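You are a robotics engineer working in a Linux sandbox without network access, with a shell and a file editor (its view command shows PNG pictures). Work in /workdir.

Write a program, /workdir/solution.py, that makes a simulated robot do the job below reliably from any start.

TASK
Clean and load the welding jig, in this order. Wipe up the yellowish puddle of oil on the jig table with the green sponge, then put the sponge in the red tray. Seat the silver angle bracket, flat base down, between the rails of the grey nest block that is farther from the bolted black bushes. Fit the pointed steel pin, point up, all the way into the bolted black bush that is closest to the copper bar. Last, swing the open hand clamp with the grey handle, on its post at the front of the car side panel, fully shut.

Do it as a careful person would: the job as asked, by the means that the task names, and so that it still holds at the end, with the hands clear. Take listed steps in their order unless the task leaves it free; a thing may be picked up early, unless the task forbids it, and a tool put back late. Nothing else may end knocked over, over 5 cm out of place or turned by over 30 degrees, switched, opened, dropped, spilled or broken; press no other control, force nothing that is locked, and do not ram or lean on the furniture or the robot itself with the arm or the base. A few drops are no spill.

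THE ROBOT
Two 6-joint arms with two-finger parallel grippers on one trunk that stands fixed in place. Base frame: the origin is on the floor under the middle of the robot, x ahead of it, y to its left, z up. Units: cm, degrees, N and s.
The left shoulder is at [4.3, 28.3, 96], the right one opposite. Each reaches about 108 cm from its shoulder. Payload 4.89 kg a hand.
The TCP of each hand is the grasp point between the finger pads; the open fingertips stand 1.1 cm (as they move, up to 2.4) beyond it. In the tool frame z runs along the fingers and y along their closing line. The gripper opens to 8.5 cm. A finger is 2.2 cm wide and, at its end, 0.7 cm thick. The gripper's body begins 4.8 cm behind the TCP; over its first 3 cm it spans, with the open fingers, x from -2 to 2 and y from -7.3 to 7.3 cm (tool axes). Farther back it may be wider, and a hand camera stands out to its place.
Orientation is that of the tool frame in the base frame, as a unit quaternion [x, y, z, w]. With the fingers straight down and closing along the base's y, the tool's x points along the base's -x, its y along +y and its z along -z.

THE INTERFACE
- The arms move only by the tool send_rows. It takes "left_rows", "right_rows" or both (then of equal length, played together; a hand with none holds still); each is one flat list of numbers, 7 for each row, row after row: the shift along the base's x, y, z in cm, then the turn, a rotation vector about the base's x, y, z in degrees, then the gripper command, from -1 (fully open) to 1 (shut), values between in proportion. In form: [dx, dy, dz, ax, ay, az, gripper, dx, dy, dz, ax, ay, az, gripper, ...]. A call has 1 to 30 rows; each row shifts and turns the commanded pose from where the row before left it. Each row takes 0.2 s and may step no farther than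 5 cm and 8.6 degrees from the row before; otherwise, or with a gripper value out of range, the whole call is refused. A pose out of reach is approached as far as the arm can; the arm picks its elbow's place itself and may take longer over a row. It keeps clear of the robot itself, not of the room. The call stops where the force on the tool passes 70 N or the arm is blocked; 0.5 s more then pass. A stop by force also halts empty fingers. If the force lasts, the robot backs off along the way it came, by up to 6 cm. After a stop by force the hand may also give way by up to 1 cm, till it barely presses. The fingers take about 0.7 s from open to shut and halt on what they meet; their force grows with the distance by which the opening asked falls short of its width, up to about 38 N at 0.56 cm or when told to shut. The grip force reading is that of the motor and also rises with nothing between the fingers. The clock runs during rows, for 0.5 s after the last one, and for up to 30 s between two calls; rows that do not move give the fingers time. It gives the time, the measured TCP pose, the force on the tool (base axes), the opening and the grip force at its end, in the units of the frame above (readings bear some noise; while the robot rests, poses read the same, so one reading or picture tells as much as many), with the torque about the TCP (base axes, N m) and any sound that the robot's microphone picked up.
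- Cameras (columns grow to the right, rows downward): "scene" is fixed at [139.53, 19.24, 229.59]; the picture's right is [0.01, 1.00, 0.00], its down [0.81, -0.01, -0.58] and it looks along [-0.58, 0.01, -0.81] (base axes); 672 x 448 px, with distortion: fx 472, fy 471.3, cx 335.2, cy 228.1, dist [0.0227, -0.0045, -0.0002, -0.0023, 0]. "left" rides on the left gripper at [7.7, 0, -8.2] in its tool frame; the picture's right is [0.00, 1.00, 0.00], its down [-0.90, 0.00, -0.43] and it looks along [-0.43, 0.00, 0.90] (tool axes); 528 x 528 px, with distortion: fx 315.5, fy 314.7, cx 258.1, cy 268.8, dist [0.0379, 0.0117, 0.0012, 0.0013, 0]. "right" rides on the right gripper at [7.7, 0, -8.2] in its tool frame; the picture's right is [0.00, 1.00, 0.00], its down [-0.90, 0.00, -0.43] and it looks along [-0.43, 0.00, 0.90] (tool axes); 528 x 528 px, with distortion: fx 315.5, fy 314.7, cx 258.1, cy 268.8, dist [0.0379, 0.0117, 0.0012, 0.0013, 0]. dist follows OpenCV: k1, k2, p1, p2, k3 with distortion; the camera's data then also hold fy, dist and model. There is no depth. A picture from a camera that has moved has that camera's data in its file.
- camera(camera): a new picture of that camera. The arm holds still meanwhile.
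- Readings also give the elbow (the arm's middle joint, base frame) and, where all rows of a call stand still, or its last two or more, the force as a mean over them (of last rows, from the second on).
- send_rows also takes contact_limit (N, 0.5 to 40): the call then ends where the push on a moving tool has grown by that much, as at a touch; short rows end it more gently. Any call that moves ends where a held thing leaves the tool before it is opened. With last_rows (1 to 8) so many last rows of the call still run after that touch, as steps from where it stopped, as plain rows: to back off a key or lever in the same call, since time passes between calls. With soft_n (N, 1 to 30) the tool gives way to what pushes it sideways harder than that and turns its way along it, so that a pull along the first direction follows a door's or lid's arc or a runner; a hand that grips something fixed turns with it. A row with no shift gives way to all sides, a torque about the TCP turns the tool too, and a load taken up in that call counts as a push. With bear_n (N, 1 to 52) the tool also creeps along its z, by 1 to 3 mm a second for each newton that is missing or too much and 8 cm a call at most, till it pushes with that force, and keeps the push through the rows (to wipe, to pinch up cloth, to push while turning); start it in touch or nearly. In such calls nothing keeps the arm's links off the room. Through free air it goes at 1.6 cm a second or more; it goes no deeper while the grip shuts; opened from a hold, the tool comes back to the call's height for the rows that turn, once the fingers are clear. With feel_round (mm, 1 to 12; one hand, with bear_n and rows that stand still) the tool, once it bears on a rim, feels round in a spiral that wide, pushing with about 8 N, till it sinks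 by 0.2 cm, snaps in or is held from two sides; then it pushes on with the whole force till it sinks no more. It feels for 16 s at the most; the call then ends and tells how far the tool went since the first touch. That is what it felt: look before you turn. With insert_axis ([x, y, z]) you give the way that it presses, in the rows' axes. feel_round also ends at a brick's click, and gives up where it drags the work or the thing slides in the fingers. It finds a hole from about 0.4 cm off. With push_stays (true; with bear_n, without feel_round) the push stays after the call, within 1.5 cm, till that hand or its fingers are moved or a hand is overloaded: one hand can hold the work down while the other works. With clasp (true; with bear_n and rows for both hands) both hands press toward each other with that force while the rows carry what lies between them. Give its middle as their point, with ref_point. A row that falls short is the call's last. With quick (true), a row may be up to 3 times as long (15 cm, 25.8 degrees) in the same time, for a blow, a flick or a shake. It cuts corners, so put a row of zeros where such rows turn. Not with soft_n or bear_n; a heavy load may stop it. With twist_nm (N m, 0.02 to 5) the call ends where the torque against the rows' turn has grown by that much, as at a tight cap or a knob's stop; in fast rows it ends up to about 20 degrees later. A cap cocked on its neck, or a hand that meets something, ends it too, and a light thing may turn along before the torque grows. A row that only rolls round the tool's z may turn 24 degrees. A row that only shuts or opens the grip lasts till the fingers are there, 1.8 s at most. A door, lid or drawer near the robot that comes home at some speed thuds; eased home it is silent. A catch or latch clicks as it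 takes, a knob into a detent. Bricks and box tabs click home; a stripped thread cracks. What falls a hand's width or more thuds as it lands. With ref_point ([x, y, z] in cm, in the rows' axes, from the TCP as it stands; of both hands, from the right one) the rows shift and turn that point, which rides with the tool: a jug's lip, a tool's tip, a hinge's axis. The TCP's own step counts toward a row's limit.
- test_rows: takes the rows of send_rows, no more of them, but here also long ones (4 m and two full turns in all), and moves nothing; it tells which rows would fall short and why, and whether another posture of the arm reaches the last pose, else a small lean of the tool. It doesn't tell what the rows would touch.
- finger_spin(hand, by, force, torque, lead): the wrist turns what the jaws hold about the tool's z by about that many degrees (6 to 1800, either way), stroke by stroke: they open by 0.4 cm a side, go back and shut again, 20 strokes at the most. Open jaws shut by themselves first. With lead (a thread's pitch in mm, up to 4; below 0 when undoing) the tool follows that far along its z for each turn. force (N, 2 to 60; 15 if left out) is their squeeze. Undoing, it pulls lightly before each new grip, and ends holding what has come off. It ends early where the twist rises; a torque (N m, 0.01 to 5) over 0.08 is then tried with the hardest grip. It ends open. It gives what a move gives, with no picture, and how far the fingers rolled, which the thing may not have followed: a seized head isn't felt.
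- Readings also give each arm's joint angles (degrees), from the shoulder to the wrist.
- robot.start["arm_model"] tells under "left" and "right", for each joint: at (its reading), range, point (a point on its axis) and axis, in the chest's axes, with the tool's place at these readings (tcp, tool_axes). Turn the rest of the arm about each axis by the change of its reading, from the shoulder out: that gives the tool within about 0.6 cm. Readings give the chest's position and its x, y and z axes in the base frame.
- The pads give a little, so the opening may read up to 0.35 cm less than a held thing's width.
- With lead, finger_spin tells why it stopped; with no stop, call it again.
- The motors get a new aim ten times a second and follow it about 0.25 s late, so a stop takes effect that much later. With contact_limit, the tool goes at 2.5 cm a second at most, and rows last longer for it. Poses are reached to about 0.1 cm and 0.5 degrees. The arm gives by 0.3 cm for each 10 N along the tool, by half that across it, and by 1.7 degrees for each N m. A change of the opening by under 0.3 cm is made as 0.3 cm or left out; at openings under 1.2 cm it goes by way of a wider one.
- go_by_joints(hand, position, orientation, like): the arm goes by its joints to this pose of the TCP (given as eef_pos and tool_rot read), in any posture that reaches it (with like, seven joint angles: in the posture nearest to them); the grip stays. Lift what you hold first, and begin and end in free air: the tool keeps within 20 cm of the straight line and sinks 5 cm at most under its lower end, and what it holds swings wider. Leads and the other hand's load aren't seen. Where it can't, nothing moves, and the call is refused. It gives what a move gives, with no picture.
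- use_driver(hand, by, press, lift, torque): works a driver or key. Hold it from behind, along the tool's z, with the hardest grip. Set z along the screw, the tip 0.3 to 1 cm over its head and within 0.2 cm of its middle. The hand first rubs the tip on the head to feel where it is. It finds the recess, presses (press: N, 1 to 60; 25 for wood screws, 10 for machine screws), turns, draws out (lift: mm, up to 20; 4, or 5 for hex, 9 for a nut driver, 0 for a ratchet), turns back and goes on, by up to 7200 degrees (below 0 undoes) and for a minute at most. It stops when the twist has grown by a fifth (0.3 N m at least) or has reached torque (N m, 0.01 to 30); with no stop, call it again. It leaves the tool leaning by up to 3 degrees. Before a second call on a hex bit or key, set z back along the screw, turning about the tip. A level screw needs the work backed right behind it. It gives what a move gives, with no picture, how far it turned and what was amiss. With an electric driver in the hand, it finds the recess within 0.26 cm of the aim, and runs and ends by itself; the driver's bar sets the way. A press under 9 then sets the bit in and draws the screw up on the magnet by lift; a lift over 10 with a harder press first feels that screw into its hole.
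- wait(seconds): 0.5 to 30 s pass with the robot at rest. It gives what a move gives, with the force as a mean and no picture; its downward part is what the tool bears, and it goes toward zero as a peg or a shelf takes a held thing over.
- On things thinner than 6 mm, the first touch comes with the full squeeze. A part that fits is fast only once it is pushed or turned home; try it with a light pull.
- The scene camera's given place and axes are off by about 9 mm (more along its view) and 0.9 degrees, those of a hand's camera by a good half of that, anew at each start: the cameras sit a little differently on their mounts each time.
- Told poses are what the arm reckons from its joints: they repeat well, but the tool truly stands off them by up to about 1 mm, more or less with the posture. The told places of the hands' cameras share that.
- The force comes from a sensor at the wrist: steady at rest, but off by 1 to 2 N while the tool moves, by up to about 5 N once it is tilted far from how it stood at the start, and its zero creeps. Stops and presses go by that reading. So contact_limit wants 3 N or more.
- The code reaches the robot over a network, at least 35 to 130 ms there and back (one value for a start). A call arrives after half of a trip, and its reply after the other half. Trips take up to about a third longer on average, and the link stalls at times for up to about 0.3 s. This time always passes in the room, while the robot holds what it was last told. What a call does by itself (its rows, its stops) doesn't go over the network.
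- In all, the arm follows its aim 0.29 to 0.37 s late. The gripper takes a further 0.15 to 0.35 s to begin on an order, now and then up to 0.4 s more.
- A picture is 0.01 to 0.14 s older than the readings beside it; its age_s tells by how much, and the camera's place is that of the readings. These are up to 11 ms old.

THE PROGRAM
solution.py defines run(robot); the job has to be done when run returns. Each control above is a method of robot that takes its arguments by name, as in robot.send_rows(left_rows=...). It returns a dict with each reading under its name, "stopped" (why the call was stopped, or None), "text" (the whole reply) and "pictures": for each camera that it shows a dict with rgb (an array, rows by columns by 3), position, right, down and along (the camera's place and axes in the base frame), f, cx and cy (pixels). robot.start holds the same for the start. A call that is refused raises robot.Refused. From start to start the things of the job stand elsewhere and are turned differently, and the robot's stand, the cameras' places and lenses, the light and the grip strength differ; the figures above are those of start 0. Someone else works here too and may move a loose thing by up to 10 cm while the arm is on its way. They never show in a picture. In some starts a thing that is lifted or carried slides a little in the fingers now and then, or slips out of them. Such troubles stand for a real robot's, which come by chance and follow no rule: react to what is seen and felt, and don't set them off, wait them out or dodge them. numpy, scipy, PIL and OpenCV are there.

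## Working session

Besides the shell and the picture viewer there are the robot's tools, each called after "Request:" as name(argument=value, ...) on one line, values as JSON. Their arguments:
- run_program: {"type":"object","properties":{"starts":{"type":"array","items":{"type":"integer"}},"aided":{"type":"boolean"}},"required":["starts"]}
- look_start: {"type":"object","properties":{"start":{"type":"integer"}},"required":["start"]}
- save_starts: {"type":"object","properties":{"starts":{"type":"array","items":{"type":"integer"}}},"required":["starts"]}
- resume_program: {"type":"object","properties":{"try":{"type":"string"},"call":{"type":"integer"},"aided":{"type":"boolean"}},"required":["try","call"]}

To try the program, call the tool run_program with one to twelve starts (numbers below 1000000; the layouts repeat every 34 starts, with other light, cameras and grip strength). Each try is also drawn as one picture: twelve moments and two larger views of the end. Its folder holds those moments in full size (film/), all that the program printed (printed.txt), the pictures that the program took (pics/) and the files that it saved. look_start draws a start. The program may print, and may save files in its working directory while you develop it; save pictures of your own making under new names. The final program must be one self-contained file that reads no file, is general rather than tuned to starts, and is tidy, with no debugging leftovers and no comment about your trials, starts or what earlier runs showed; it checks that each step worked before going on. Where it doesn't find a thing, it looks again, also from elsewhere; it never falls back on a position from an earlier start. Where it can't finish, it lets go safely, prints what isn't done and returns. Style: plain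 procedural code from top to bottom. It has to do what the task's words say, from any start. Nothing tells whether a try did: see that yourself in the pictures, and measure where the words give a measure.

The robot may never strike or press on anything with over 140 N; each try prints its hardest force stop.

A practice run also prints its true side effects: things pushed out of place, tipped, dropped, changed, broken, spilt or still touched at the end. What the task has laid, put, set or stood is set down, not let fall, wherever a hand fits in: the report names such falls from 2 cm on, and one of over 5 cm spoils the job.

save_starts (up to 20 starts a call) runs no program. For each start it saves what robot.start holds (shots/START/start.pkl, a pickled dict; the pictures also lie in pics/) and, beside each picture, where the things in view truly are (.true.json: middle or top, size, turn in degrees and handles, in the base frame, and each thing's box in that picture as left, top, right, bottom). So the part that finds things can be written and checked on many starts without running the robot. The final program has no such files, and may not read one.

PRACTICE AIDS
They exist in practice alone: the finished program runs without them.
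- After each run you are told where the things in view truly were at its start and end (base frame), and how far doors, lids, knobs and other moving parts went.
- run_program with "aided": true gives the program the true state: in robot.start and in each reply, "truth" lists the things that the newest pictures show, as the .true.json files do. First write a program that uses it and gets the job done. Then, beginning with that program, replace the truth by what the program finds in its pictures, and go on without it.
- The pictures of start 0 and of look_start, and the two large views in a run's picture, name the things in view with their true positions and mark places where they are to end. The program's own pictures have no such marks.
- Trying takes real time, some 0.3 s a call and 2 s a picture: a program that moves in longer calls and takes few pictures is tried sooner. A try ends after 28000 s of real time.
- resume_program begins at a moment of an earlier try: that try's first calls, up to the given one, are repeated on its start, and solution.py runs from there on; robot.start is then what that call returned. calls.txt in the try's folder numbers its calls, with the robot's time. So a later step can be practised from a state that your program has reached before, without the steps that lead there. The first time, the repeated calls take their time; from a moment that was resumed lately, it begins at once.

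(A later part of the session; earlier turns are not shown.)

Request:
run_program(starts=[3415,3463,102,3433,1020,3466], aided=true)

```text
start 3415: the program ran to its end; ended at 333 s after 285 calls; force stops 0; side effects: pad was laid on the spill, not wiped over it; picture: runs/043_start3415/film.png
truly, at the start (base frame, cm): scouring sponge middle [57.3, -9.2, 72.6]; shim tray middle [32.5, 29.7, 72.5], turned -45.0 degrees; gusset bracket middle [67.9, 1.4, 72.8], turned -45.0 degrees; left bracket nest top [60.8, 24.0, 74.0], turned -45.0 degrees; locating pin middle [76.4, -9.9, 75.0], turned -45.0 degrees; left pin bush top [99.0, -17.0, 71.0], turned -45.0 degrees; front middle hand clamp middle [48.8, 51.6, 125.0], turned to 75.0 degrees (shut 0.0, open 75.0)
truly, at the end (base frame, cm): scouring sponge middle [32.6, 29.8, 73.0]; shim tray middle [32.5, 29.7, 72.5], turned -45.0 degrees; gusset bracket middle [60.8, 24.1, 75.8], turned -45.0 degrees; left bracket nest top [60.8, 24.0, 74.0], turned -45.0 degrees; locating pin middle [76.4, -9.9, 75.0], turned -45.0 degrees; left pin bush top [99.0, -17.0, 71.0], turned -45.0 degrees; front middle hand clamp middle [48.8, 51.6, 125.0], turned to 75.0 degrees (shut 0.0, open 75.0)
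truly, parts that move: front middle hand clamp turns from 0 (shut) to 75 (open) degrees: 75 at the start, 75 to 75 on the way, 75 at the end
ok cpu 23 MB 267

start 3463: the program ran to its end; ended at 321 s after 250 calls; force stops 0; side effects: pad was laid on the spill, not wiped over it; picture: runs/043_start3463/film.png
truly, at the start (base frame, cm): scouring sponge middle [60.8, -5.7, 72.6]; shim tray middle [36.1, 33.2, 72.5], turned -45.0 degrees; gusset bracket middle [71.4, 4.9, 72.8], turned -45.0 degrees; left bracket nest top [64.3, 27.6, 74.0], turned -45.0 degrees; locating pin middle [79.9, -6.4, 75.0], turned -45.0 degrees; left pin bush top [102.5, -13.4, 71.0], turned -45.0 degrees; front middle hand clamp middle [52.3, 55.1, 125.0], turned to 75.0 degrees (shut 0.0, open 75.0)
truly, at the end (base frame, cm): scouring sponge middle [36.0, 33.2, 73.0]; shim tray middle [36.1, 33.2, 72.5], turned -45.0 degrees; gusset bracket middle [64.3, 27.6, 75.8], turned -45.0 degrees; left bracket nest top [64.3, 27.6, 74.0], turned -45.0 degrees; locating pin middle [79.9, -6.4, 75.0], turned -45.0 degrees; left pin bush top [102.5, -13.4, 71.0], turned -45.0 degrees; front middle hand clamp middle [52.3, 55.1, 125.0], turned to 75.0 degrees (shut 0.0, open 75.0)
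truly, parts that move: front middle hand clamp turns from 0 (shut) to 75 (open) degrees: 75 at the start, 75 to 75 on the way, 75 at the end
ok cpu 23 MB 243

start 102: the program ran to its end; ended at 292 s after 235 calls; force stops 0; side effects: pad was laid on the spill, not wiped over it; picture: runs/043_start102/film.png
truly, at the start (base frame, cm): scouring sponge middle [53.7, -5.7, 72.6]; shim tray middle [29.0, 33.2, 72.5], turned -45.0 degrees; gusset bracket middle [64.3, 4.9, 72.8], turned -45.0 degrees; left bracket nest top [57.3, 27.6, 74.0], turned -45.0 degrees; locating pin middle [72.8, -6.4, 75.0], turned -45.0 degrees; left pin bush top [95.5, -13.4, 71.0], turned -45.0 degrees; front middle hand clamp middle [45.2, 55.1, 125.0], turned to 75.0 degrees (shut 0.0, open 75.0)
truly, at the end (base frame, cm): scouring sponge middle [29.0, 33.5, 73.0]; shim tray middle [29.0, 33.2, 72.5], turned -45.0 degrees; gusset bracket middle [57.3, 27.5, 75.8], turned -45.0 degrees; left bracket nest top [57.3, 27.6, 74.0], turned -45.0 degrees; locating pin middle [72.8, -6.4, 75.0], turned -45.0 degrees; left pin bush top [95.5, -13.4, 71.0], turned -45.0 degrees; front middle hand clamp middle [45.2, 55.1, 125.0], turned to 75.0 degrees (shut 0.0, open 75.0)
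truly, parts that move: front middle hand clamp turns from 0 (shut) to 75 (open) degrees: 75 at the start, 75 to 75 on the way, 75 at the end
ok cpu 19 MB 247

start 3433: the program ran to its end; ended at 328 s after 256 calls; force stops 0; side effects: pad was laid on the spill, not wiped over it; picture: runs/043_start3433/film.png
truly, at the start (base frame, cm): scouring sponge middle [64.4, -9.2, 72.6]; shim tray middle [39.6, 29.7, 72.5], turned -45.0 degrees; gusset bracket middle [75.0, 1.4, 72.8], turned -45.0 degrees; left bracket nest top [67.9, 24.1, 74.0], turned -45.0 degrees; locating pin middle [83.4, -9.9, 75.0], turned -45.0 degrees; left pin bush top [106.1, -16.9, 71.0], turned -45.0 degrees; front middle hand clamp middle [55.8, 51.6, 125.0], turned to 75.0 degrees (shut 0.0, open 75.0)
truly, at the end (base frame, cm): scouring sponge middle [39.4, 29.6, 73.0]; shim tray middle [39.6, 29.7, 72.5], turned -45.0 degrees; gusset bracket middle [67.9, 24.1, 75.8], turned -45.0 degrees; left bracket nest top [67.9, 24.1, 74.0], turned -45.0 degrees; locating pin middle [83.4, -9.9, 75.0], turned -45.0 degrees; left pin bush top [106.1, -16.9, 71.0], turned -45.0 degrees; front middle hand clamp middle [55.8, 51.6, 125.0], turned to 75.0 degrees (shut 0.0, open 75.0)
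truly, parts that move: front middle hand clamp turns from 0 (shut) to 75 (open) degrees: 75 at the start, 75 to 75 on the way, 75 at the end
ok cpu 57 MB 245

start 1020: the program ran to its end; ended at 294 s after 252 calls; force stops 0; side effects: pad was laid on the spill, not wiped over it; picture: runs/043_start1020/film.png
truly, at the start (base frame, cm): scouring sponge middle [53.7, -5.7, 72.6]; shim tray middle [29.0, 33.2, 72.5], turned -45.0 degrees; gusset bracket middle [64.3, 4.9, 72.8], turned -45.0 degrees; left bracket nest top [57.3, 27.6, 74.0], turned -45.0 degrees; locating pin middle [72.8, -6.4, 75.0], turned -45.0 degrees; left pin bush top [95.5, -13.4, 71.0], turned -45.0 degrees; front middle hand clamp middle [45.2, 55.1, 125.0], turned to 75.0 degrees (shut 0.0, open 75.0)
truly, at the end (base frame, cm): scouring sponge middle [28.8, 33.3, 73.0]; shim tray middle [29.0, 33.2, 72.5], turned -45.0 degrees; gusset bracket middle [57.3, 27.5, 75.8], turned -45.0 degrees; left bracket nest top [57.3, 27.6, 74.0], turned -45.0 degrees; locating pin middle [72.8, -6.4, 75.0], turned -45.0 degrees; left pin bush top [95.5, -13.4, 71.0], turned -45.0 degrees; front middle hand clamp middle [45.2, 55.1, 125.0], turned to 75.0 degrees (shut 0.0, open 75.0)
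truly, parts that move: front middle hand clamp turns from 0 (shut) to 75 (open) degrees: 75 at the start, 75 to 75 on the way, 75 at the end
ok cpu 23 MB 245

start 3466: the program ran to its end; ended at 372 s after 306 calls; force stops 0; side effects: pad was laid on the spill, not wiped over it; picture: runs/043_start3466/film.png
truly, at the start (base frame, cm): scouring sponge middle [64.3, -9.2, 72.6]; shim tray middle [39.6, 29.7, 72.5], turned -45.0 degrees; gusset bracket middle [75.0, 1.4, 72.8], turned -45.0 degrees; left bracket nest top [67.9, 24.0, 74.0], turned -45.0 degrees; locating pin middle [83.4, -9.9, 75.0], turned -45.0 degrees; left pin bush top [106.1, -17.0, 71.0], turned -45.0 degrees; front middle hand clamp middle [55.8, 51.6, 125.0], turned to 75.0 degrees (shut 0.0, open 75.0)
truly, at the end (base frame, cm): scouring sponge middle [39.5, 29.6, 73.0]; shim tray middle [39.6, 29.7, 72.5], turned -45.0 degrees; gusset bracket middle [67.9, 24.0, 75.8], turned -45.0 degrees; left bracket nest top [67.9, 24.0, 74.0], turned -45.0 degrees; locating pin middle [83.4, -9.9, 75.0], turned -45.0 degrees; left pin bush top [106.1, -17.0, 71.0], turned -45.0 degrees; front middle hand clamp middle [55.8, 51.6, 125.0], turned to 75.0 degrees (shut 0.0, open 75.0)
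truly, parts that move: front middle hand clamp turns from 0 (shut) to 75 (open) degrees: 75 at the start, 75 to 75 on the way, 75 at the end
ok cpu 22 MB 268
```

```bash
cd /workdir && cat src/00_head.py src/10_models.py src/11_things.py src/20_vision.py
```

```text
"""Clean and load the welding jig: wipe the oil, seat the bracket, fit the pin, shut the clamp.

Lengths are in cm, angles in degrees, places in the robot's base frame. A pose is a pair
(position, rotation matrix). Things are found by fitting the edges of simple solid models
to the camera pictures.
"""
import contextlib
import itertools

import cv2
import numpy as np
from scipy.optimize import least_squares
from scipy.spatial import ConvexHull
from scipy.spatial.transform import Rotation

X, Y, Z = np.eye(3)
FINGERS_DOWN = np.diag([-1.0, 1.0, -1.0])
CAMERA_ON_TOOL = np.array([7.7, 0.0, -8.2])
CAMERA_TILT = 25.5
HAND_BALLS = np.array([[0, 0, -24.2, 6], [0, 0, -12, 4.5], [*CAMERA_ON_TOOL, 2.5],
                       [0, 4, -5.5, 3.5], [0, -4, -5.5, 3.5], [0, 4, -0.5, 2.2], [0, -4, -0.5, 2.2]])
FULL_OPENING, DRAGGING_OPENING = 8.5, 1.2
CRUISING_HEIGHT, LEAST_WRIST_HEIGHT = 12.5, 10.5
ATTEMPTS = 10

state = {}


class Trouble(Exception):
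    """A step cannot be finished."""


class Mishap(Trouble):
    """A thing has been moved or has slipped out of the fingers, so the attempt begins anew."""


# ---------------------------------------------------------------- geometry

def unit(vector):
    return np.asarray(vector, float) / np.linalg.norm(vector)


def flat(vector):
    return np.array([vector[0], vector[1], 0.0])


def at_height(point, height):
    return np.array([point[0], point[1], height], float)


def turn(vector):
    """Rotation matrix of a rotation vector in degrees."""
    return cv2.Rodrigues(np.radians(np.asarray(vector, float)))[0]


def turn_vector(matrix):
    return Rotation.from_matrix(matrix).as_rotvec(degrees=True)


def heading(vector):
    return np.degrees(np.arctan2(vector[1], vector[0]))


def direction(angle):
    return turn(angle * Z)[:, 0]


def angle_between(a, b):
    return np.degrees(np.arccos(np.clip(unit(a) @ unit(b), -1, 1)))


def wrap(angle, period=360):
    return (angle + period / 2) % period - period / 2


def swing(a, b):
    """Smallest rotation that takes direction a to direction b."""
    axis = np.cross(a, b)
    return turn(axis / (np.linalg.norm(axis) + 1e-12) * angle_between(a, b))


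def compose(a, b):
    return a[0] + a[1] @ b[0], a[1] @ b[1]


def invert(pose):
    return -pose[1].T @ pose[0], pose[1].T


def placed(points, pose):
    return points @ pose[1].T + pose[0]


def shifted(pose, shift):
    return pose[0] + shift, pose[1]


def tool_turn(yaw, lean=0.0, lean_toward=None):
    """Tool pointing down with its camera looking along yaw, then leant toward a heading."""
    toward = direction(yaw if lean_toward is None else lean_toward)
    return turn(np.cross(toward, Z) * lean) @ turn(yaw * Z) @ FINGERS_DOWN


def fingertip_reach(opening):
    """How far the fingertips stand beyond the TCP at this opening."""
    return np.sqrt(32.66 - (opening / 2 - 0.55) ** 2) - 3.255


# ---------------------------------------------------------------- solid models

def box(xs, ys, zs):
    return np.array(list(itertools.product(xs, ys, zs)), float)


def lathe(profile, centre=(0, 0), sides=24, phase=0):
    """Solid of revolution about z from (radius, height) pairs."""
    angles = np.radians(phase + np.arange(sides) * 360 / sides)
    return np.array([[centre[0] + r * np.cos(a), centre[1] + r * np.sin(a), z]
                     for r, z in profile for a in angles])


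def make_model(solids, spacing=0.3):
    """Sample the edges of convex solids, each with its tangent and the two faces that meet there."""
    samples, hulls = [], []
    for corners in solids:
        hull = ConvexHull(corners)
        faces = hull.equations
        hulls.append(np.unique(faces.round(5), axis=0))
        for face, neighbours in enumerate(hull.neighbors):
            for k, other in enumerate(neighbours):
                if other < face or faces[face, :3] @ faces[other, :3] > 0.9999:
                    continue
                a, b = corners[np.delete(hull.simplices[face], k)]
                length = np.linalg.norm(b - a)
                count = max(1, round(length / spacing))
                samples += [[*(a + (b - a) * (i + 0.5) / count), *unit(b - a), *faces[face], *faces[other],
                             length / count] for i in range(count)]
    samples = np.array(samples)
    return dict(points=samples[:, :3], tangents=samples[:, 3:6], face_a=samples[:, 6:10],
                face_b=samples[:, 10:14], lengths=samples[:, 14], hulls=hulls, corners=np.vstack(solids),
                crease=np.sum(samples[:, 6:9] * samples[:, 10:13], axis=1) < 0.75)


def hidden(model, points, eye):
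    """Which points lie behind the model as seen from eye (all in the model's frame)."""
    result = np.zeros(len(points), bool)
    for faces in model["hulls"]:
        near = points @ faces[:, :3].T + faces[:, 3] + 0.01
        rate = faces[:, :3] @ eye + faces[:, 3] + 0.01 - near
        crossing = -near / np.where(np.abs(rate) < 1e-9, 1e-9, rate)
        enters = np.where(rate < 0, crossing, 0).max(axis=1)
        leaves = np.where(rate >= 0, crossing, 1).min(axis=1)
        result |= enters < leaves
    return result


def visible_edges(model, eye):
    front_a = model["face_a"][:, :3] @ eye + model["face_a"][:, 3] > 0
    front_b = model["face_b"][:, :3] @ eye + model["face_b"][:, 3] > 0
    index = np.flatnonzero((front_a != front_b) | (front_a & model["crease"]))
    return index[~hidden(model, model["points"][index], eye)]


def nest_model():
    """Origin at the blue dot on the floor of the pocket, x along the pocket."""
    solids = [box((-5.91, 5.91), (-5.03, 5.03), (-NEST_HEIGHT, 0)), lathe([(0.6, 0), (0.6, 0.05)])]
    for side in (-1, 1):
        solids.append(box((side * 4.13, side * 5.55), (-2.93, 2.93), (0, RAIL_HEIGHT)))
        solids.append(box((-2.84, 2.84), (side * 2.8, side * 4.14), (0, RAIL_HEIGHT)))
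        solids += [lathe([(0.53, 0), (0.53, 0.48)], (side * 4.9, y), 12) for y in (-4.02, 4.02)]
    return make_model(solids)


def bracket_model():
    """Origin in the middle of the underside, x along the wall, the wall at +y."""
    solids = [box((-4, 4), (-2.5, 2.5), (0, 0.3)), box((-4, 4), (2.33, 2.5), (0.3, 3.6))]
    for side in (-1, 1):
        solids.append(np.array([[side * x, y, z] for x in (3.83, 4.04)
                                for y, z in ((-1.06, 0.3), (2.33, 0.3), (2.33, 3.2))]))
        solids.append(lathe([(0.75, 0.3), (0.75, 0.82)], (side * 2, -0.24), 6, -15))
        solids.append(lathe([(0.38, 0.82), (0.38, 0.84)], (side * 2, -0.24), 6, -15))
    return make_model(solids, 0.2)


def with_faint_long_edges(model):
    """The model with little weight on its edges along x, which on the bracket are too rounded for close work."""
    return dict(model, lengths=model["lengths"] * np.where(np.abs(model["tangents"][:, 0]) > 0.999, 0.2, 1))


def pin_model():
    """Origin in the middle of the foot, z toward the point."""
    return make_model([lathe([(0.78, 0), (0.78, 3.1)]), lathe([(1.28, 3.1), (1.28, 3.6)]),
                       lathe([(0.9, 3.6), (0.9, 6.45), (0.3, 8.03)])], 0.2)


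def bush_model():
    """Origin on the table, y through the two bolts."""
    return make_model([lathe([(1.97, 0), (1.97, BUSH_HEIGHT)]),
                       lathe([(0.88, BUSH_HEIGHT), (0.88, BUSH_HEIGHT + 0.02)]),
                       box((-0.92, 0.92), (-3.42, 3.42), (0, 0.6))]
                      + [lathe([(0.45, 0.6), (0.45, 1.0)], (0, y), 12) for y in (-2.75, 2.75)])


def sponge_model():
    rounded = [(0.3 + 0.6 * np.sin(angle), 1.7 + side * (1.1 + 0.6 * np.cos(angle)))
               for angle in np.radians([0, 30, 60, 90]) for side in (-1, 1)]
    return make_model([np.vstack([lathe(rounded, (x, y), 12) for x in (-3.94, 3.94) for y in (-2.4, 2.4)])], 0.5)


def tray_model():
    solids = [box((-10, 10), (-5, 5), (0, TRAY_FLOOR))]
    for side in (-1, 1):
        solids.append(box((-10, 10), (side * 4.7, side * 5), (TRAY_FLOOR, TRAY_HEIGHT)))
        solids.append(box((side * 9.7, side * 10), (-4.7, 4.7), (TRAY_FLOOR, TRAY_HEIGHT)))
        solids.append(box((side * 10, side * 10.6), (-4, 4), (2.4, 2.8)))
    return make_model(solids, 0.7)


def clamp_model():
    """The swinging part: origin on the pivot, z along the hinge, x along the handle; shutting turns x toward y."""
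    grip = lathe([(0.85, 9.1), (1.42, 9.9), (1.42, 18.05), (1.05, 18.9), (0.4, 19.25)], sides=16)[:, [2, 0, 1]]
    stem = lathe([(0.8, 3), (0.8, 9.1)], sides=16)[:, [2, 0, 1]]
    lever = np.array([[x, y, z] for z in (-1.3, 1.3)
                      for x, y in ((2.5, -2.5), (2.5, 2.4), (11.65, -2.5), (19.45, -0.55), (19.45, 2.4))])
    pad = box((15.15, 18.95), (2.4, 4.85), (-1.5, 1.5))
    solids = [grip, stem, lever @ turn(68.8 * Z).T, pad @ turn(68.8 * Z).T]
    for side in (-1, 1):
        solids.append(lathe([(3.85, side * 1.65), (3.85, side * 2.95)]))
        solids.append(lathe([(1.6, side * 2.95), (1.6, side * 4.3)], sides=12))
    return make_model(solids, 0.6)


NEST_HEIGHT, RAIL_HEIGHT, BUSH_HEIGHT, TRAY_HEIGHT, TRAY_FLOOR = 3.0, 1.2, 3.0, 3.0, 0.3
HANDLE_OPEN, HANDLE_SHUT = 34.0, 109.0
NEST, BRACKET, PIN, BUSH = nest_model(), bracket_model(), pin_model(), bush_model()
SPONGE, TRAY, CLAMP = sponge_model(), tray_model(), clamp_model()
COPPER = make_model([box((-7.5, 7.5), (-2.5, 2.5), (0, 2.5))], 0.7)
BACK_OF_JIG = make_model([box((-150, 150), (14, 100), (20, 50))], 100)
CLAMP_POST = make_model([box((-5, 5), (-8, 14), (-47, 4))], 100)
MODELS = {"tray": TRAY, "sponge": SPONGE, "bracket": BRACKET, "pin": PIN}
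CLOSE_MODELS = {"bracket": with_faint_long_edges(BRACKET), "pin": PIN}

# ---------------------------------------------------------------- cameras

SLOPE_UNIT = np.float32(1 / 128)  # The maps of a picture are kept as small integers, to spare memory.


def make_view(name, picture):
    """A picture with its camera's data and the maps that the edge search needs."""
    left, _, right = np.linalg.svd(np.array([picture["right"], picture["down"], picture["along"]]).T)
    rgb = np.asarray(picture["rgb"], np.uint8)
    smooth = cv2.GaussianBlur(np.sqrt(rgb + np.float32(12)) * 24, (0, 0), 0.8)
    slopes = [np.int16(np.round(cv2.Sobel(smooth, cv2.CV_32F, *order, ksize=1) / 2 / SLOPE_UNIT))
              for order in ((1, 0), (0, 1))]
    return dict(name=name, rgb=rgb, slopes=slopes, told=(np.array(picture["position"], float), left @ right),
                focal=np.array([picture["f"], picture.get("fy", picture["f"])]),
                centre=np.array([picture["cx"], picture["cy"]]),
                dist=np.array(picture.get("dist", np.zeros(5)), float),
                clear=np.ones(rgb.shape[:2], np.uint8))


def camera_pose(view, mount=None):
    """The told pose of the camera, corrected by the measured error of its mount."""
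    mount = state["mounts"][view["name"]] if mount is None else mount
    return compose(view["told"], (mount[:3], turn(mount[3:])))


def project(view, points, mount=None):
    eye, axes = camera_pose(view, mount)
    local = (np.asarray(points) - eye) @ axes
    depth = np.maximum(local[..., 2], 0.1)
    x, y = np.clip(local[..., 0] / depth, -3, 3), np.clip(local[..., 1] / depth, -3, 3)
    k1, k2, p1, p2, k3 = view["dist"]
    r2 = np.minimum(x * x + y * y, 2.5)
    radial = 1 + r2 * (k1 + r2 * (k2 + r2 * k3))
    return np.stack([x * radial + 2 * p1 * x * y + p2 * (r2 + 2 * x * x),
                     y * radial + p1 * (r2 + 2 * y * y) + 2 * p2 * x * y], axis=-1) * view["focal"] + view["centre"]


def rays(view, pixels):
    eye, axes = camera_pose(view)
    ideal = (np.reshape(pixels, (-1, 1, 2)) - view["centre"]) / view["focal"]
    ideal = cv2.undistortPoints(ideal, np.eye(3), view["dist"]).reshape(-1, 2)
    along = np.c_[ideal, np.ones(len(ideal))] @ axes.T
    return eye, along / np.linalg.norm(along, axis=1, keepdims=True)


def on_level(view, pixels, height):
    eye, along = rays(view, pixels)
    return eye + along * (height - eye[2]) / np.minimum(along[:, 2:], -1e-3)


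def sample(image, pixels):
    """Image values at an array (rows by columns by 2) of pixel places; zero outside."""
    return cv2.remap(image, pixels.astype(np.float32), None, cv2.INTER_LINEAR)


def in_sight(view, points):
    pixels = project(view, np.atleast_2d(points))
    return sample(view["clear"], pixels[None])[0] > 0


def cover(view, corners, margin=5):
    """Mark the part of a picture that a convex solid hides."""
    outline = cv2.convexHull(project(view, corners).round().astype(np.int32))
    cv2.fillConvexPoly(view["clear"], outline, 0)
    cv2.polylines(view["clear"], [outline], True, 0, margin)


def cover_gripper(view, tool, opening):
    half, tip = opening / 2, fingertip_reach(opening)
    solids = [box((-2, 2), (-3.8, 3.8), (-7.5, -4.8))]
    for side in (-1, 1):
        solids.append(box((-1.1, 1.1), (side * half, side * (half + 0.75)), (tip - 3.8, tip)))
        solids.append(box((-1.4, 1.4), (side * (half + 0.3), side * (half + 1.5)), (tip - 5.5, tip - 2.2)))
        solids.append(np.vstack([box((-1.9, 1.9), (side * half, side * (half + 2.8)), (tip - 4.6, tip - 5.5)),
                                 box((-1.9, 1.9), (side * 0.9, side * 6.5), (-8.0,))]))
    for corners in solids:
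        cover(view, corners @ tool[1].T + tool[0])
    view["clear"][:3] = view["clear"][-3:] = view["clear"][:, :3] = view["clear"][:, -3:] = 0


# ---------------------------------------------------------------- fitting models to edges

def outline(model, pose, view, others=()):
    """Visible edge samples of a placed model: model points, pixels, image normals and weights."""
    eye = camera_pose(view)[0]
    index = visible_edges(model, (eye - pose[0]) @ pose[1])
    world = model["points"][index] @ pose[1].T + pose[0]
    keep = np.ones(len(index), bool) if view["clear"] is None or not len(index) else in_sight(view, world)
    for other, (place, axes) in others:
        keep &= ~hidden(other, (world - place) @ axes, (eye - place) @ axes)
    index, world = index[keep], world[keep]
    pixels = project(view, world)
    along = (project(view, world + 0.05 * model["tangents"][index] @ pose[1].T) - pixels) / 0.05
    scale = np.linalg.norm(along, axis=1) + 1e-9
    normals = np.c_[-along[:, 1], along[:, 0]] / scale[:, None]
    return model["points"][index], pixels, normals, scale * model["lengths"][index]


def edge_strength(view, pixels, normals):
    """Contrast across the normals, less the contrast along them, at pixels (samples by steps by 2)."""
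    tangents = np.c_[normals[:, 1], -normals[:, 0]]
    along_x, along_y = [sum(SLOPE_UNIT * sample(slope, pixels + shift * tangents[:, None])
                            for shift in (-1.3, 0, 1.3)) / 3 for slope in view["slopes"]]
    across = along_x * normals[:, None, :1] + along_y * normals[:, None, 1:]
    along = along_x * tangents[:, None, :1] + along_y * tangents[:, None, 1:]
    return np.sqrt(np.mean(across ** 2, axis=2)), np.sqrt(np.mean(along ** 2, axis=2))


def match_edges(view, pixels, normals, reach):
    """Distance along each normal to the likeliest edge in the picture, and how clear that edge is (0 to 1)."""
    steps = np.arange(-reach - 1, reach + 1.01, 0.5)
    across, along = edge_strength(view, pixels[:, None] + steps[:, None] * normals[:, None], normals)
    clarity = np.clip((across - 1.5 * along - 0.5) / (across + 3), 0, 1)
    peaks = (across[:, 1:-1] >= across[:, :-2]) & (across[:, 1:-1] > across[:, 2:])
    merit = peaks * clarity[:, 1:-1] * np.exp(-0.5 * (steps[1:-1] / (0.7 * reach)) ** 2)
    rows, best = np.arange(len(pixels)), merit.argmax(axis=1) + 1
    before, peak, after = across[rows, best - 1], across[rows, best], across[rows, best + 1]
    fine = np.clip(0.5 * (after - before) / np.maximum(2 * peak - before - after, 1e-6), -0.5, 0.5)
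    return steps[best] + 0.5 * fine, clarity[rows, best] * (merit.max(axis=1) > 0)


def fit(model, pose, views, freedom, reaches=(6, 4, 3, 2, 2), others=()):
    """Refine a pose on the edges in the views; returns it with the share of its outline that was found.

    Each row of freedom is a way in which the pose may change (shift and turn, base axes).
    """
    freedom = np.array(freedom, float)
    score = 0.0
    for reach in reaches:
        slopes, gaps, weights, lengths = [], [], [], []
        for view in views:
            points, pixels, normals, length = outline(model, pose, view, others)
            if len(points) < 5:
                continue
            gap, clarity = match_edges(view, pixels, normals, reach)
            arms = points @ pose[1].T
            moves = [way[:3] + np.cross(np.radians(way[3:]), arms) for way in freedom]
            slopes.append(np.array([np.sum((project(view, pose[0] + arms + 0.01 * move) - pixels) * normals, axis=1)
                                    for move in moves]).T / 0.01)
            gaps.append(gap), weights.append(clarity), lengths.append(length)
        if not gaps:
            return pose, 0.0
        slopes, gaps, weights, lengths = map(np.concatenate, (slopes, gaps, weights, lengths))
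        step = np.zeros(len(freedom))
        for _ in range(6):
            trust = weights * lengths / (1 + ((gaps - slopes @ step) / (0.3 * reach)) ** 2)
            step = np.linalg.solve(slopes.T @ (slopes * trust[:, None]) + 2 * np.eye(len(step)),
                                   slopes.T @ (trust * gaps))
        change = step @ freedom
        pose = pose[0] + change[:3], turn(change[3:]) @ pose[1]
        found = np.minimum(2 * weights, 1) * np.exp(-0.5 * (gaps - slopes @ step) ** 2)
        score = found @ lengths / (lengths.sum() + 30)
    return pose, score


def best_of(results):
    return max(results, key=lambda result: result[1])


SLIDING = np.eye(6)[[0, 1]]
SHIFTING = np.eye(6)[[0, 1, 2]]
ON_TABLE = np.eye(6)[[0, 1, 5]]
LEVEL = np.eye(6)[[0, 1, 2, 5]]
ANY_WAY = np.eye(6)
```

```bash
cd /workdir && cat src/21_colour.py src/22_scan.py src/30_arm.py
```

```text
# ---------------------------------------------------------------- colours

def tints(view):
    """Redness, blueness and brightness of each pixel, as logarithms relative to the pale background."""
    if "tints" not in view:
        levels = np.log(cv2.GaussianBlur(np.float32(view["rgb"]), (0, 0), 0.8) + 8)
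        maps = np.dstack([levels[..., 0] - levels[..., 1], levels[..., 2] - levels[..., 1], levels[..., 1]])
        seen = maps[view["clear"] > 0]
        low, high = np.percentile(seen[:, 2], (45, 85))
        view["tints"] = maps - np.median(seen[(seen[:, 2] >= low) & (seen[:, 2] <= high)], axis=0)
    return view["tints"]


def colour_mask(view, colour):
    red, blue, bright = np.moveaxis(tints(view), 2, 0)
    if colour == "green":
        mask = (red < -0.2) & (blue < -0.3) & (bright < -0.2)
    elif colour == "red":
        mask = (red > 0.95) & (blue > -0.75)
    elif colour == "copper":
        mask = (red > 0.33) & (red < 0.95) & (blue < -0.18) & (blue > -0.8) & (bright > -1.0)
    elif colour == "cyan":
        mask = (red < -0.42) & (blue > 0) & (bright > -0.45)
    else:
        mask = (bright < -1.0) & (np.abs(red) < 0.5) & (np.abs(blue) < 0.4)
    return (mask & (view["clear"] > 0)).astype(np.uint8)


def blobs(view, colour, least=20):
    """Patches of a colour, largest first, each with its border and whether it is wholly in sight."""
    borders, _ = cv2.findContours(cv2.morphologyEx(colour_mask(view, colour), cv2.MORPH_CLOSE, np.ones((3, 3))),
                                  cv2.RETR_EXTERNAL, cv2.CHAIN_APPROX_NONE)
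    inner = cv2.erode(view["clear"], np.ones((5, 5)), borderValue=0)
    found = []
    for border in borders:
        moments, border = cv2.moments(border), border[:, 0]
        if moments["m00"] >= least:
            found.append(dict(area=moments["m00"], border=border.astype(float),
                              middle=np.array([moments["m10"], moments["m01"]]) / moments["m00"],
                              whole=inner[border[:, 1], border[:, 0]].all()))
    return sorted(found, key=lambda blob: -blob["area"])


def meeting_point(sightings):
    """The point nearest to the rays of (view, pixel) pairs, and how far the worst ray misses it."""
    lines = [rays(view, pixel) for view, pixel in sightings]
    across = [np.eye(3) - np.outer(along, along) for _, along in lines]
    point = np.linalg.lstsq(sum(across), sum(m @ eye for m, (eye, _) in zip(across, lines)), rcond=None)[0]
    return point, max(np.linalg.norm(m @ (point - eye)) for m, (eye, _) in zip(across, lines))


def spot_in_space(views, colour, area):
    """Where two cameras agree on a patch of this colour and of about this area (cm2)."""
    best, place = 3.0, None
    for first, second in itertools.combinations(views, 2):
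        for a, b in itertools.product(blobs(first, colour)[:6], blobs(second, colour)[:6]):
            sightings = [(first, a["middle"]), (second, b["middle"])]
            point, miss = meeting_point(sightings)
            offsets = [point - view["told"][0] for view in (first, second)]
            sizes = [blob["area"] * (np.linalg.norm(offset) / view["focal"][0]) ** 2
                     for view, blob, offset in zip((first, second), (a, b), offsets)]
            cost = (0.5 * miss + np.abs(np.log(np.array(sizes) / area)).sum() + 10 / (1 + angle_between(*offsets))
                    + 0.7 * (not a["whole"]) + 0.7 * (not b["whole"]))
            if cost < best and offsets[0][2] < 0 and offsets[1][2] < 0 and np.linalg.norm(point[:2]) < 130:
                best, place = cost, point
    return place


def lay_patch(view, blob, height):
    """Centre, heading, length and width of the rectangle around a patch that lies at this height."""
    centre, (a, b), angle = cv2.minAreaRect(on_level(view, blob["border"], height)[:, :2].astype(np.float32))
    return at_height(centre, height), angle + 90 * (b > a), max(a, b), min(a, b)


# ---------------------------------------------------------------- searching for a model

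def edge_maps(view, slack):
    """For 8 edge directions: how well, in per cent, an edge within slack pixels of each pixel fits that direction."""
    if ("edges", slack) not in view:
        along_x, along_y = [SLOPE_UNIT * slope for slope in view["slopes"]]
        maps = np.zeros((8, *view["clear"].shape), np.float32)
        for k, (cos, sin, _) in enumerate(np.float32([direction(22.5 * k) for k in range(8)])):
            across = np.sqrt(np.mean((along_x * cos + along_y * sin) ** 2, axis=2))
            along = np.sqrt(np.mean((along_y * cos - along_x * sin) ** 2, axis=2))
            clarity = cv2.blur(np.clip((across - 1.2 * along - 0.8) / (across + 2), 0, 1), (3, 3))
            maps[k] = 100 * cv2.dilate(clarity, cv2.getStructuringElement(cv2.MORPH_ELLIPSE, (2 * slack + 1,) * 2))
        maps -= 0.7 * maps.mean(axis=0)
        view["edges", slack] = np.int8(maps.round(out=maps)) * (view["clear"] > 0)
    return view["edges", slack]


def scan(model, pose, views, shifts, step):
    """How well the model's outline lies on edges for each of the shifts (a grid of this step) from pose."""
    total = np.zeros(len(shifts), np.float32)
    for view in views:
        points, _, normals, lengths = outline(model, pose, dict(view, clear=None))
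        if len(points) < 5:
            continue
        chosen = np.searchsorted(np.cumsum(lengths), (np.arange(70) + 0.5) / 70 * lengths.sum())
        world = points[chosen] @ pose[1].T + pose[0]
        pixels = project(view, world)
        rates = np.stack([project(view, world + axis) - project(view, world - axis) for axis in np.eye(3)], axis=1) / 2
        slack = int(np.clip(0.6 * step * view["focal"][0] / np.linalg.norm(pose[0] - view["told"][0]), 1, 6))
        maps = edge_maps(view, slack)
        bins = np.round(np.arctan2(normals[chosen, 1], normals[chosen, 0]) * 8 / np.pi).astype(int) % 8
        places = (pixels[:, None] + shifts @ rates + 0.5).astype(np.int32)
        total += maps[bins[:, None], np.clip(places[..., 1], 0, maps.shape[1] - 1),
                      np.clip(places[..., 0], 0, maps.shape[2] - 1)].mean(axis=0)
    return total / len(views)


def grid(step, *halves):
    return np.array(list(itertools.product(*[np.arange(-int(half / step), int(half / step) + 1) * step
                                             for half in halves])), float)


def search(model, guesses, views, shifts, step, freedom, keep=6, allowed=lambda pose: True):
    """Scan round each guessed pose and refine the best hits; returns (pose, score) pairs, best first."""
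    hits = []
    for guess in guesses:
        scores = scan(model, guess, views, shifts, step)
        hits.append((scores.max(), shifted(guess, shifts[scores.argmax()])))
    hits = [pose for _, pose in sorted(hits, key=lambda hit: -hit[0]) if allowed(pose)][:keep]
    results = [fit(model, pose, views, freedom) for pose in hits]
    return sorted([result for result in results if allowed(result[0])], key=lambda result: -result[1])


# ---------------------------------------------------------------- the arms' reach

def read_arm(start, hand):
    """The six moving joints of an arm in the base frame, from the robot's own model."""
    model = start["arm_model"][hand]
    chest, axes = np.array(start["chest position"]), np.array(start["chest axes"])
    moving = [k for k, (low, high) in enumerate(model["range"]) if high > low]
    return dict(moving=moving, at=np.array(model["at"])[moving], limits=np.array(model["range"])[moving],
                points=np.array(model["point"])[moving] @ axes + chest,
                axes=np.array([unit(model["axis"][k]) for k in moving]) @ axes,
                tool=(np.array(model["tcp"]) @ axes + chest,
                      Rotation.from_matrix((np.array(model["tool_axes"]) @ axes).T).as_matrix()))


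def arm_chain(hand, joints):
    """Tool pose, joint places and joint axes at these joint angles."""
    arm = state["arms"][hand]
    moved, points, axes = (np.zeros(3), np.eye(3)), [], []
    for point, axis, change in zip(arm["points"], arm["axes"], joints - arm["at"]):
        points.append(moved[0] + moved[1] @ point)
        axes.append(moved[1] @ axis)
        rotation = turn(axis * change)
        moved = compose(moved, (point - rotation @ point, rotation))
    return compose(moved, arm["tool"]), np.array(points), np.array(axes)


def solve_arm(hand, pose, joints):
    """Joint angles near the given ones that reach pose, with the joints' places; None if there are none."""
    for _ in range(15):
        tool, points, axes = arm_chain(hand, joints)
        error = np.r_[pose[0] - tool[0], 20 * cv2.Rodrigues(pose[1] @ tool[1].T)[0].ravel()]
        if np.linalg.norm(error) < 0.1:
            return joints, points
        rates = np.c_[np.cross(axes, tool[0] - points), 20 * axes]
        step = np.degrees(np.linalg.solve(rates @ rates.T + 0.5 * np.eye(6), rates @ error))
        joints = joints + step * min(1, 20 / np.abs(step).max())
    return None


def joint_ease(hand, joints):
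    """Degrees to the nearest joint limit, to the stretched elbow or to the straight wrist."""
    limits = state["arms"][hand]["limits"]
    return min((joints - limits[:, 0]).min(), (limits[:, 1] - joints).min(), joints[2] - 12,
               abs(wrap(joints[4], 180)) - 10)


def gap_to(obstacles, points):
    """Distance (a lower bound) from each point to the nearest of the placed models."""
    gaps = np.full(len(points), 99.0)
    for model, (place, axes) in obstacles:
        local = (points - place) @ axes
        for faces in model["hulls"]:
            gaps = np.minimum(gaps, (local @ faces[:, :3].T + faces[:, 3]).max(axis=1))
    return gaps


def arm_balls(pose, joint_places):
    """Centres and radii of balls round the forearm, the wrist and the camera; the last four are the fingers."""
    forearm = np.linspace(joint_places[2], joint_places[3], 5)
    centres = np.vstack([forearm, joint_places[4:], placed(HAND_BALLS[:, :3], pose)])
    return centres, np.r_[np.full(7, 6.0), HAND_BALLS[:, 3]]


def room_gap(balls, other_arm):
    """Least distance from an arm to the table, the posts, the car panel and the other arm."""
    centres, radii = balls
    to_room = np.minimum(centres[:, 2] - state["table"], gap_to(state["room"], centres)) - radii
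    to_arm = np.linalg.norm(centres[:, None] - other_arm[0], axis=2) - radii[:, None] - other_arm[1]
    return min(to_room[:-4].min(), to_arm.min() - 2, centres[:7, 2].min() - state["table"] - LEAST_WRIST_HEIGHT)


def between(start, goal, step=4.0, other_way=False):
    """Poses along the straight line to goal, with the tool's lean and its spin blended separately."""
    leans, spins = [], []
    for _, axes in (start, goal):
        lean = swing(-Z, axes[:, 2])
        leans.append(turn_vector(lean))
        spins.append(heading((lean.T @ axes @ FINGERS_DOWN)[:, 0]))
    spin = wrap(spins[1] - spins[0])
    spin -= 360 * np.sign(spin) * other_way
    count = int(max(np.linalg.norm(goal[0] - start[0]) / step,
                    (abs(spin) + np.linalg.norm(leans[1] - leans[0])) / 7.5)) + 1
    return [(start[0] + (goal[0] - start[0]) * share,
             turn(leans[0] + (leans[1] - leans[0]) * share) @ turn((spins[0] + spin * share) * Z) @ FINGERS_DOWN)
            for share in np.arange(1, count + 1) / count]


def follow(hand, poses, joints):
    """The arm's least ease along these poses (below zero: it cannot go there) and its last joint angles."""
    other = "left" if hand == "right" else "right"
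    ease, other_arm = 99.0, arm_balls(*arm_chain(other, joint_angles(other))[:2])
    for pose in poses:
        solved = solve_arm(hand, pose, joints)
        if solved is None:
            return -99.0, joints
        joints = solved[0]
        here = min(joint_ease(hand, joints), 8 * room_gap(arm_balls(pose, solved[1]), other_arm))
        ease = min(ease, here)
        if here < -5:
            break
    return ease, joints


def plan(hand, stops, step=4.0):
    """A path from where the hand is through the stops, with its ease at and after the first stop."""
    pose, joints, path, least = state["aims"][hand], joint_angles(hand), [], 99.0
    for number, stop in enumerate(stops):
        for other_way in (False, True):
            leg = between(pose, stop, step, other_way)
            ease, reached = follow(hand, leg, joints)
            if ease > -5 or angle_between(pose[1][:, 0], stop[1][:, 0]) < 5:
                break
        if number == 0 and ease > -5:
            ease = follow(hand, [stop], reached)[0]
        pose, joints, path, least = stop, reached, path + leg, min(least, ease)
        if least < 0:
            break
    return path, least


def rows_along(hand, path):
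    rows = []
    for before, after in zip([state["aims"][hand]] + path, path):
        rows += [*(after[0] - before[0]), *turn_vector(after[1] @ before[1].T), state["grips"][hand]]
    return {hand + "_rows": [float(value) for value in rows]}


def robot_allows(hand, path):
    """Ask the robot whether the arm keeps clear of its own body along a path."""
    picks = np.unique(np.linspace(0, len(path) - 1, 30).round().astype(int))
    try:
        return "fall short" not in state["robot"].test_rows(**rows_along(hand, [path[k] for k in picks]))["text"]
    except state["robot"].Refused:
        return False


def easiest(hand, options, enough=15):
    """Of several lists of stops, in order of liking, the first that is easy for the arm, else the easiest."""
    harder = []
    for stops in options:
        path, ease = plan(hand, stops, 8.0)
        if ease >= enough and robot_allows(hand, path):
            return stops
        if 0 < ease < enough:
            harder.append((ease, stops, path))
    for _, stops, path in sorted(harder, key=lambda option: -option[0]):
        if robot_allows(hand, path):
            return stops
    return None


# ---------------------------------------------------------------- moving

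def note(reply):
    state["readings"].update(reply)
    return reply


def tool_pose(hand):
    readings = state["readings"]
    return np.array(readings[hand + "_eef_pos"]), Rotation.from_quat(readings[hand + "_tool_rot"]).as_matrix()


def held_pose(hand):
    return compose(tool_pose(hand), state["grasp"])


def joint_angles(hand):
    return np.array(state["readings"][hand + "_joint angles"])[state["arms"][hand]["moving"]]


def opening(hand):
    return state["readings"][hand + "_gripper_width"]


def send(hand, path, **options):
    """Play a list of poses; returns why the hand stopped on the way, or None."""
    for first in range(0, len(path), 30):
        part, start = path[first:first + 30], state["aims"][hand]
        reply = note(state["robot"].send_rows(**rows_along(hand, part), **options))
        stopped = reply["stopped"] or ("out of reach" if "out of reach" in reply["text"] else None)
        measured, state["aims"][hand] = tool_pose(hand), part[-1]
        if stopped and "row's line" in stopped and np.allclose(start[1], part[-1][1], atol=1e-3):
            line = unit(part[-1][0] - start[0])
            state["aims"][hand] = shifted(start, line * (line @ (measured[0] - start[0])))
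        elif stopped or "bear_n" in options or "soft_n" in options:
            state["aims"][hand] = measured
        if stopped and "left the tool" in stopped:
            raise Mishap("the held thing slipped out")
        if stopped:
            return stopped
    return None


def move(hand, goal, step=3.0, **options):
    """A short straight move; returns why the hand stopped on the way, or None."""
    return send(hand, between(state["aims"][hand], goal, step), **options)


def travel(hand, *stops, step=4.0):
    """A free move through the stops, which has to be within reach and has to arrive."""
    path, ease = plan(hand, stops, step)
    if ease < -5:
        raise Trouble("a place is out of the arm's reach")
    stopped = send(hand, path)
    if stopped:
        raise Trouble(f"the {hand} hand did not arrive: {stopped}")


def set_opening(hand, width):
    state["grips"][hand] = float(np.clip(1 - 2 * width / FULL_OPENING, -1, 1))
    send(hand, [state["aims"][hand]])


def view_of(name, picture):
    view = make_view(name, picture)
    if name in state["arms"]:
        cover_gripper(view, tool_pose(name), opening(name))
        if state["held"] == "sponge":
            cover(view, placed(SPONGE["corners"], held_pose(name)), 15)
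    return view


def look(name):
    """A new picture, with the parts that the gripper hides marked."""
    return view_of(name, state["robot"].camera(camera=name)["pictures"][name])


def looking_pose(target, axes, distance, ahead=-12.0):
    """Tool pose that shows target from this distance, ahead degrees below the middle of the picture."""
    angle = np.radians(CAMERA_TILT + ahead)
    return target - axes @ (CAMERA_ON_TOOL + distance * np.array([-np.sin(angle), 0, np.cos(angle)])), axes


def outward(hand, point):
    """Heading from the arm's foot to a point."""
    return heading(point - state["arms"][hand]["points"][0])


def rise(hand, height):
    here = state["aims"][hand]
    if here[0][2] < height - 0.1:
        move(hand, (at_height(here[0], height), here[1]))


def look_at(hand, target, distance, yaw, lean=0, ahead=-12.0):
    """Take a picture of target from the reachable pose that is nearest to this yaw and lean."""
    rise(hand, state["table"] + CRUISING_HEIGHT - 2)
    changes, options = itertools.product((0, 15, 30, 45), (0, 25, -25, 50, -50)), []
    for more, twist in sorted(changes, key=lambda change: change[0] + abs(change[1])):
        pose = looking_pose(target, tool_turn(yaw + twist, lean + more, outward(hand, target)), distance, ahead)
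        options.append([(at_height(pose[0], max(pose[0][2], state["table"] + CRUISING_HEIGHT)), pose[1])])
    stops = easiest(hand, options, 8)
    if stops is None:
        raise Trouble("no reachable place to look from")
    travel(hand, *stops)
    return look(hand)
```

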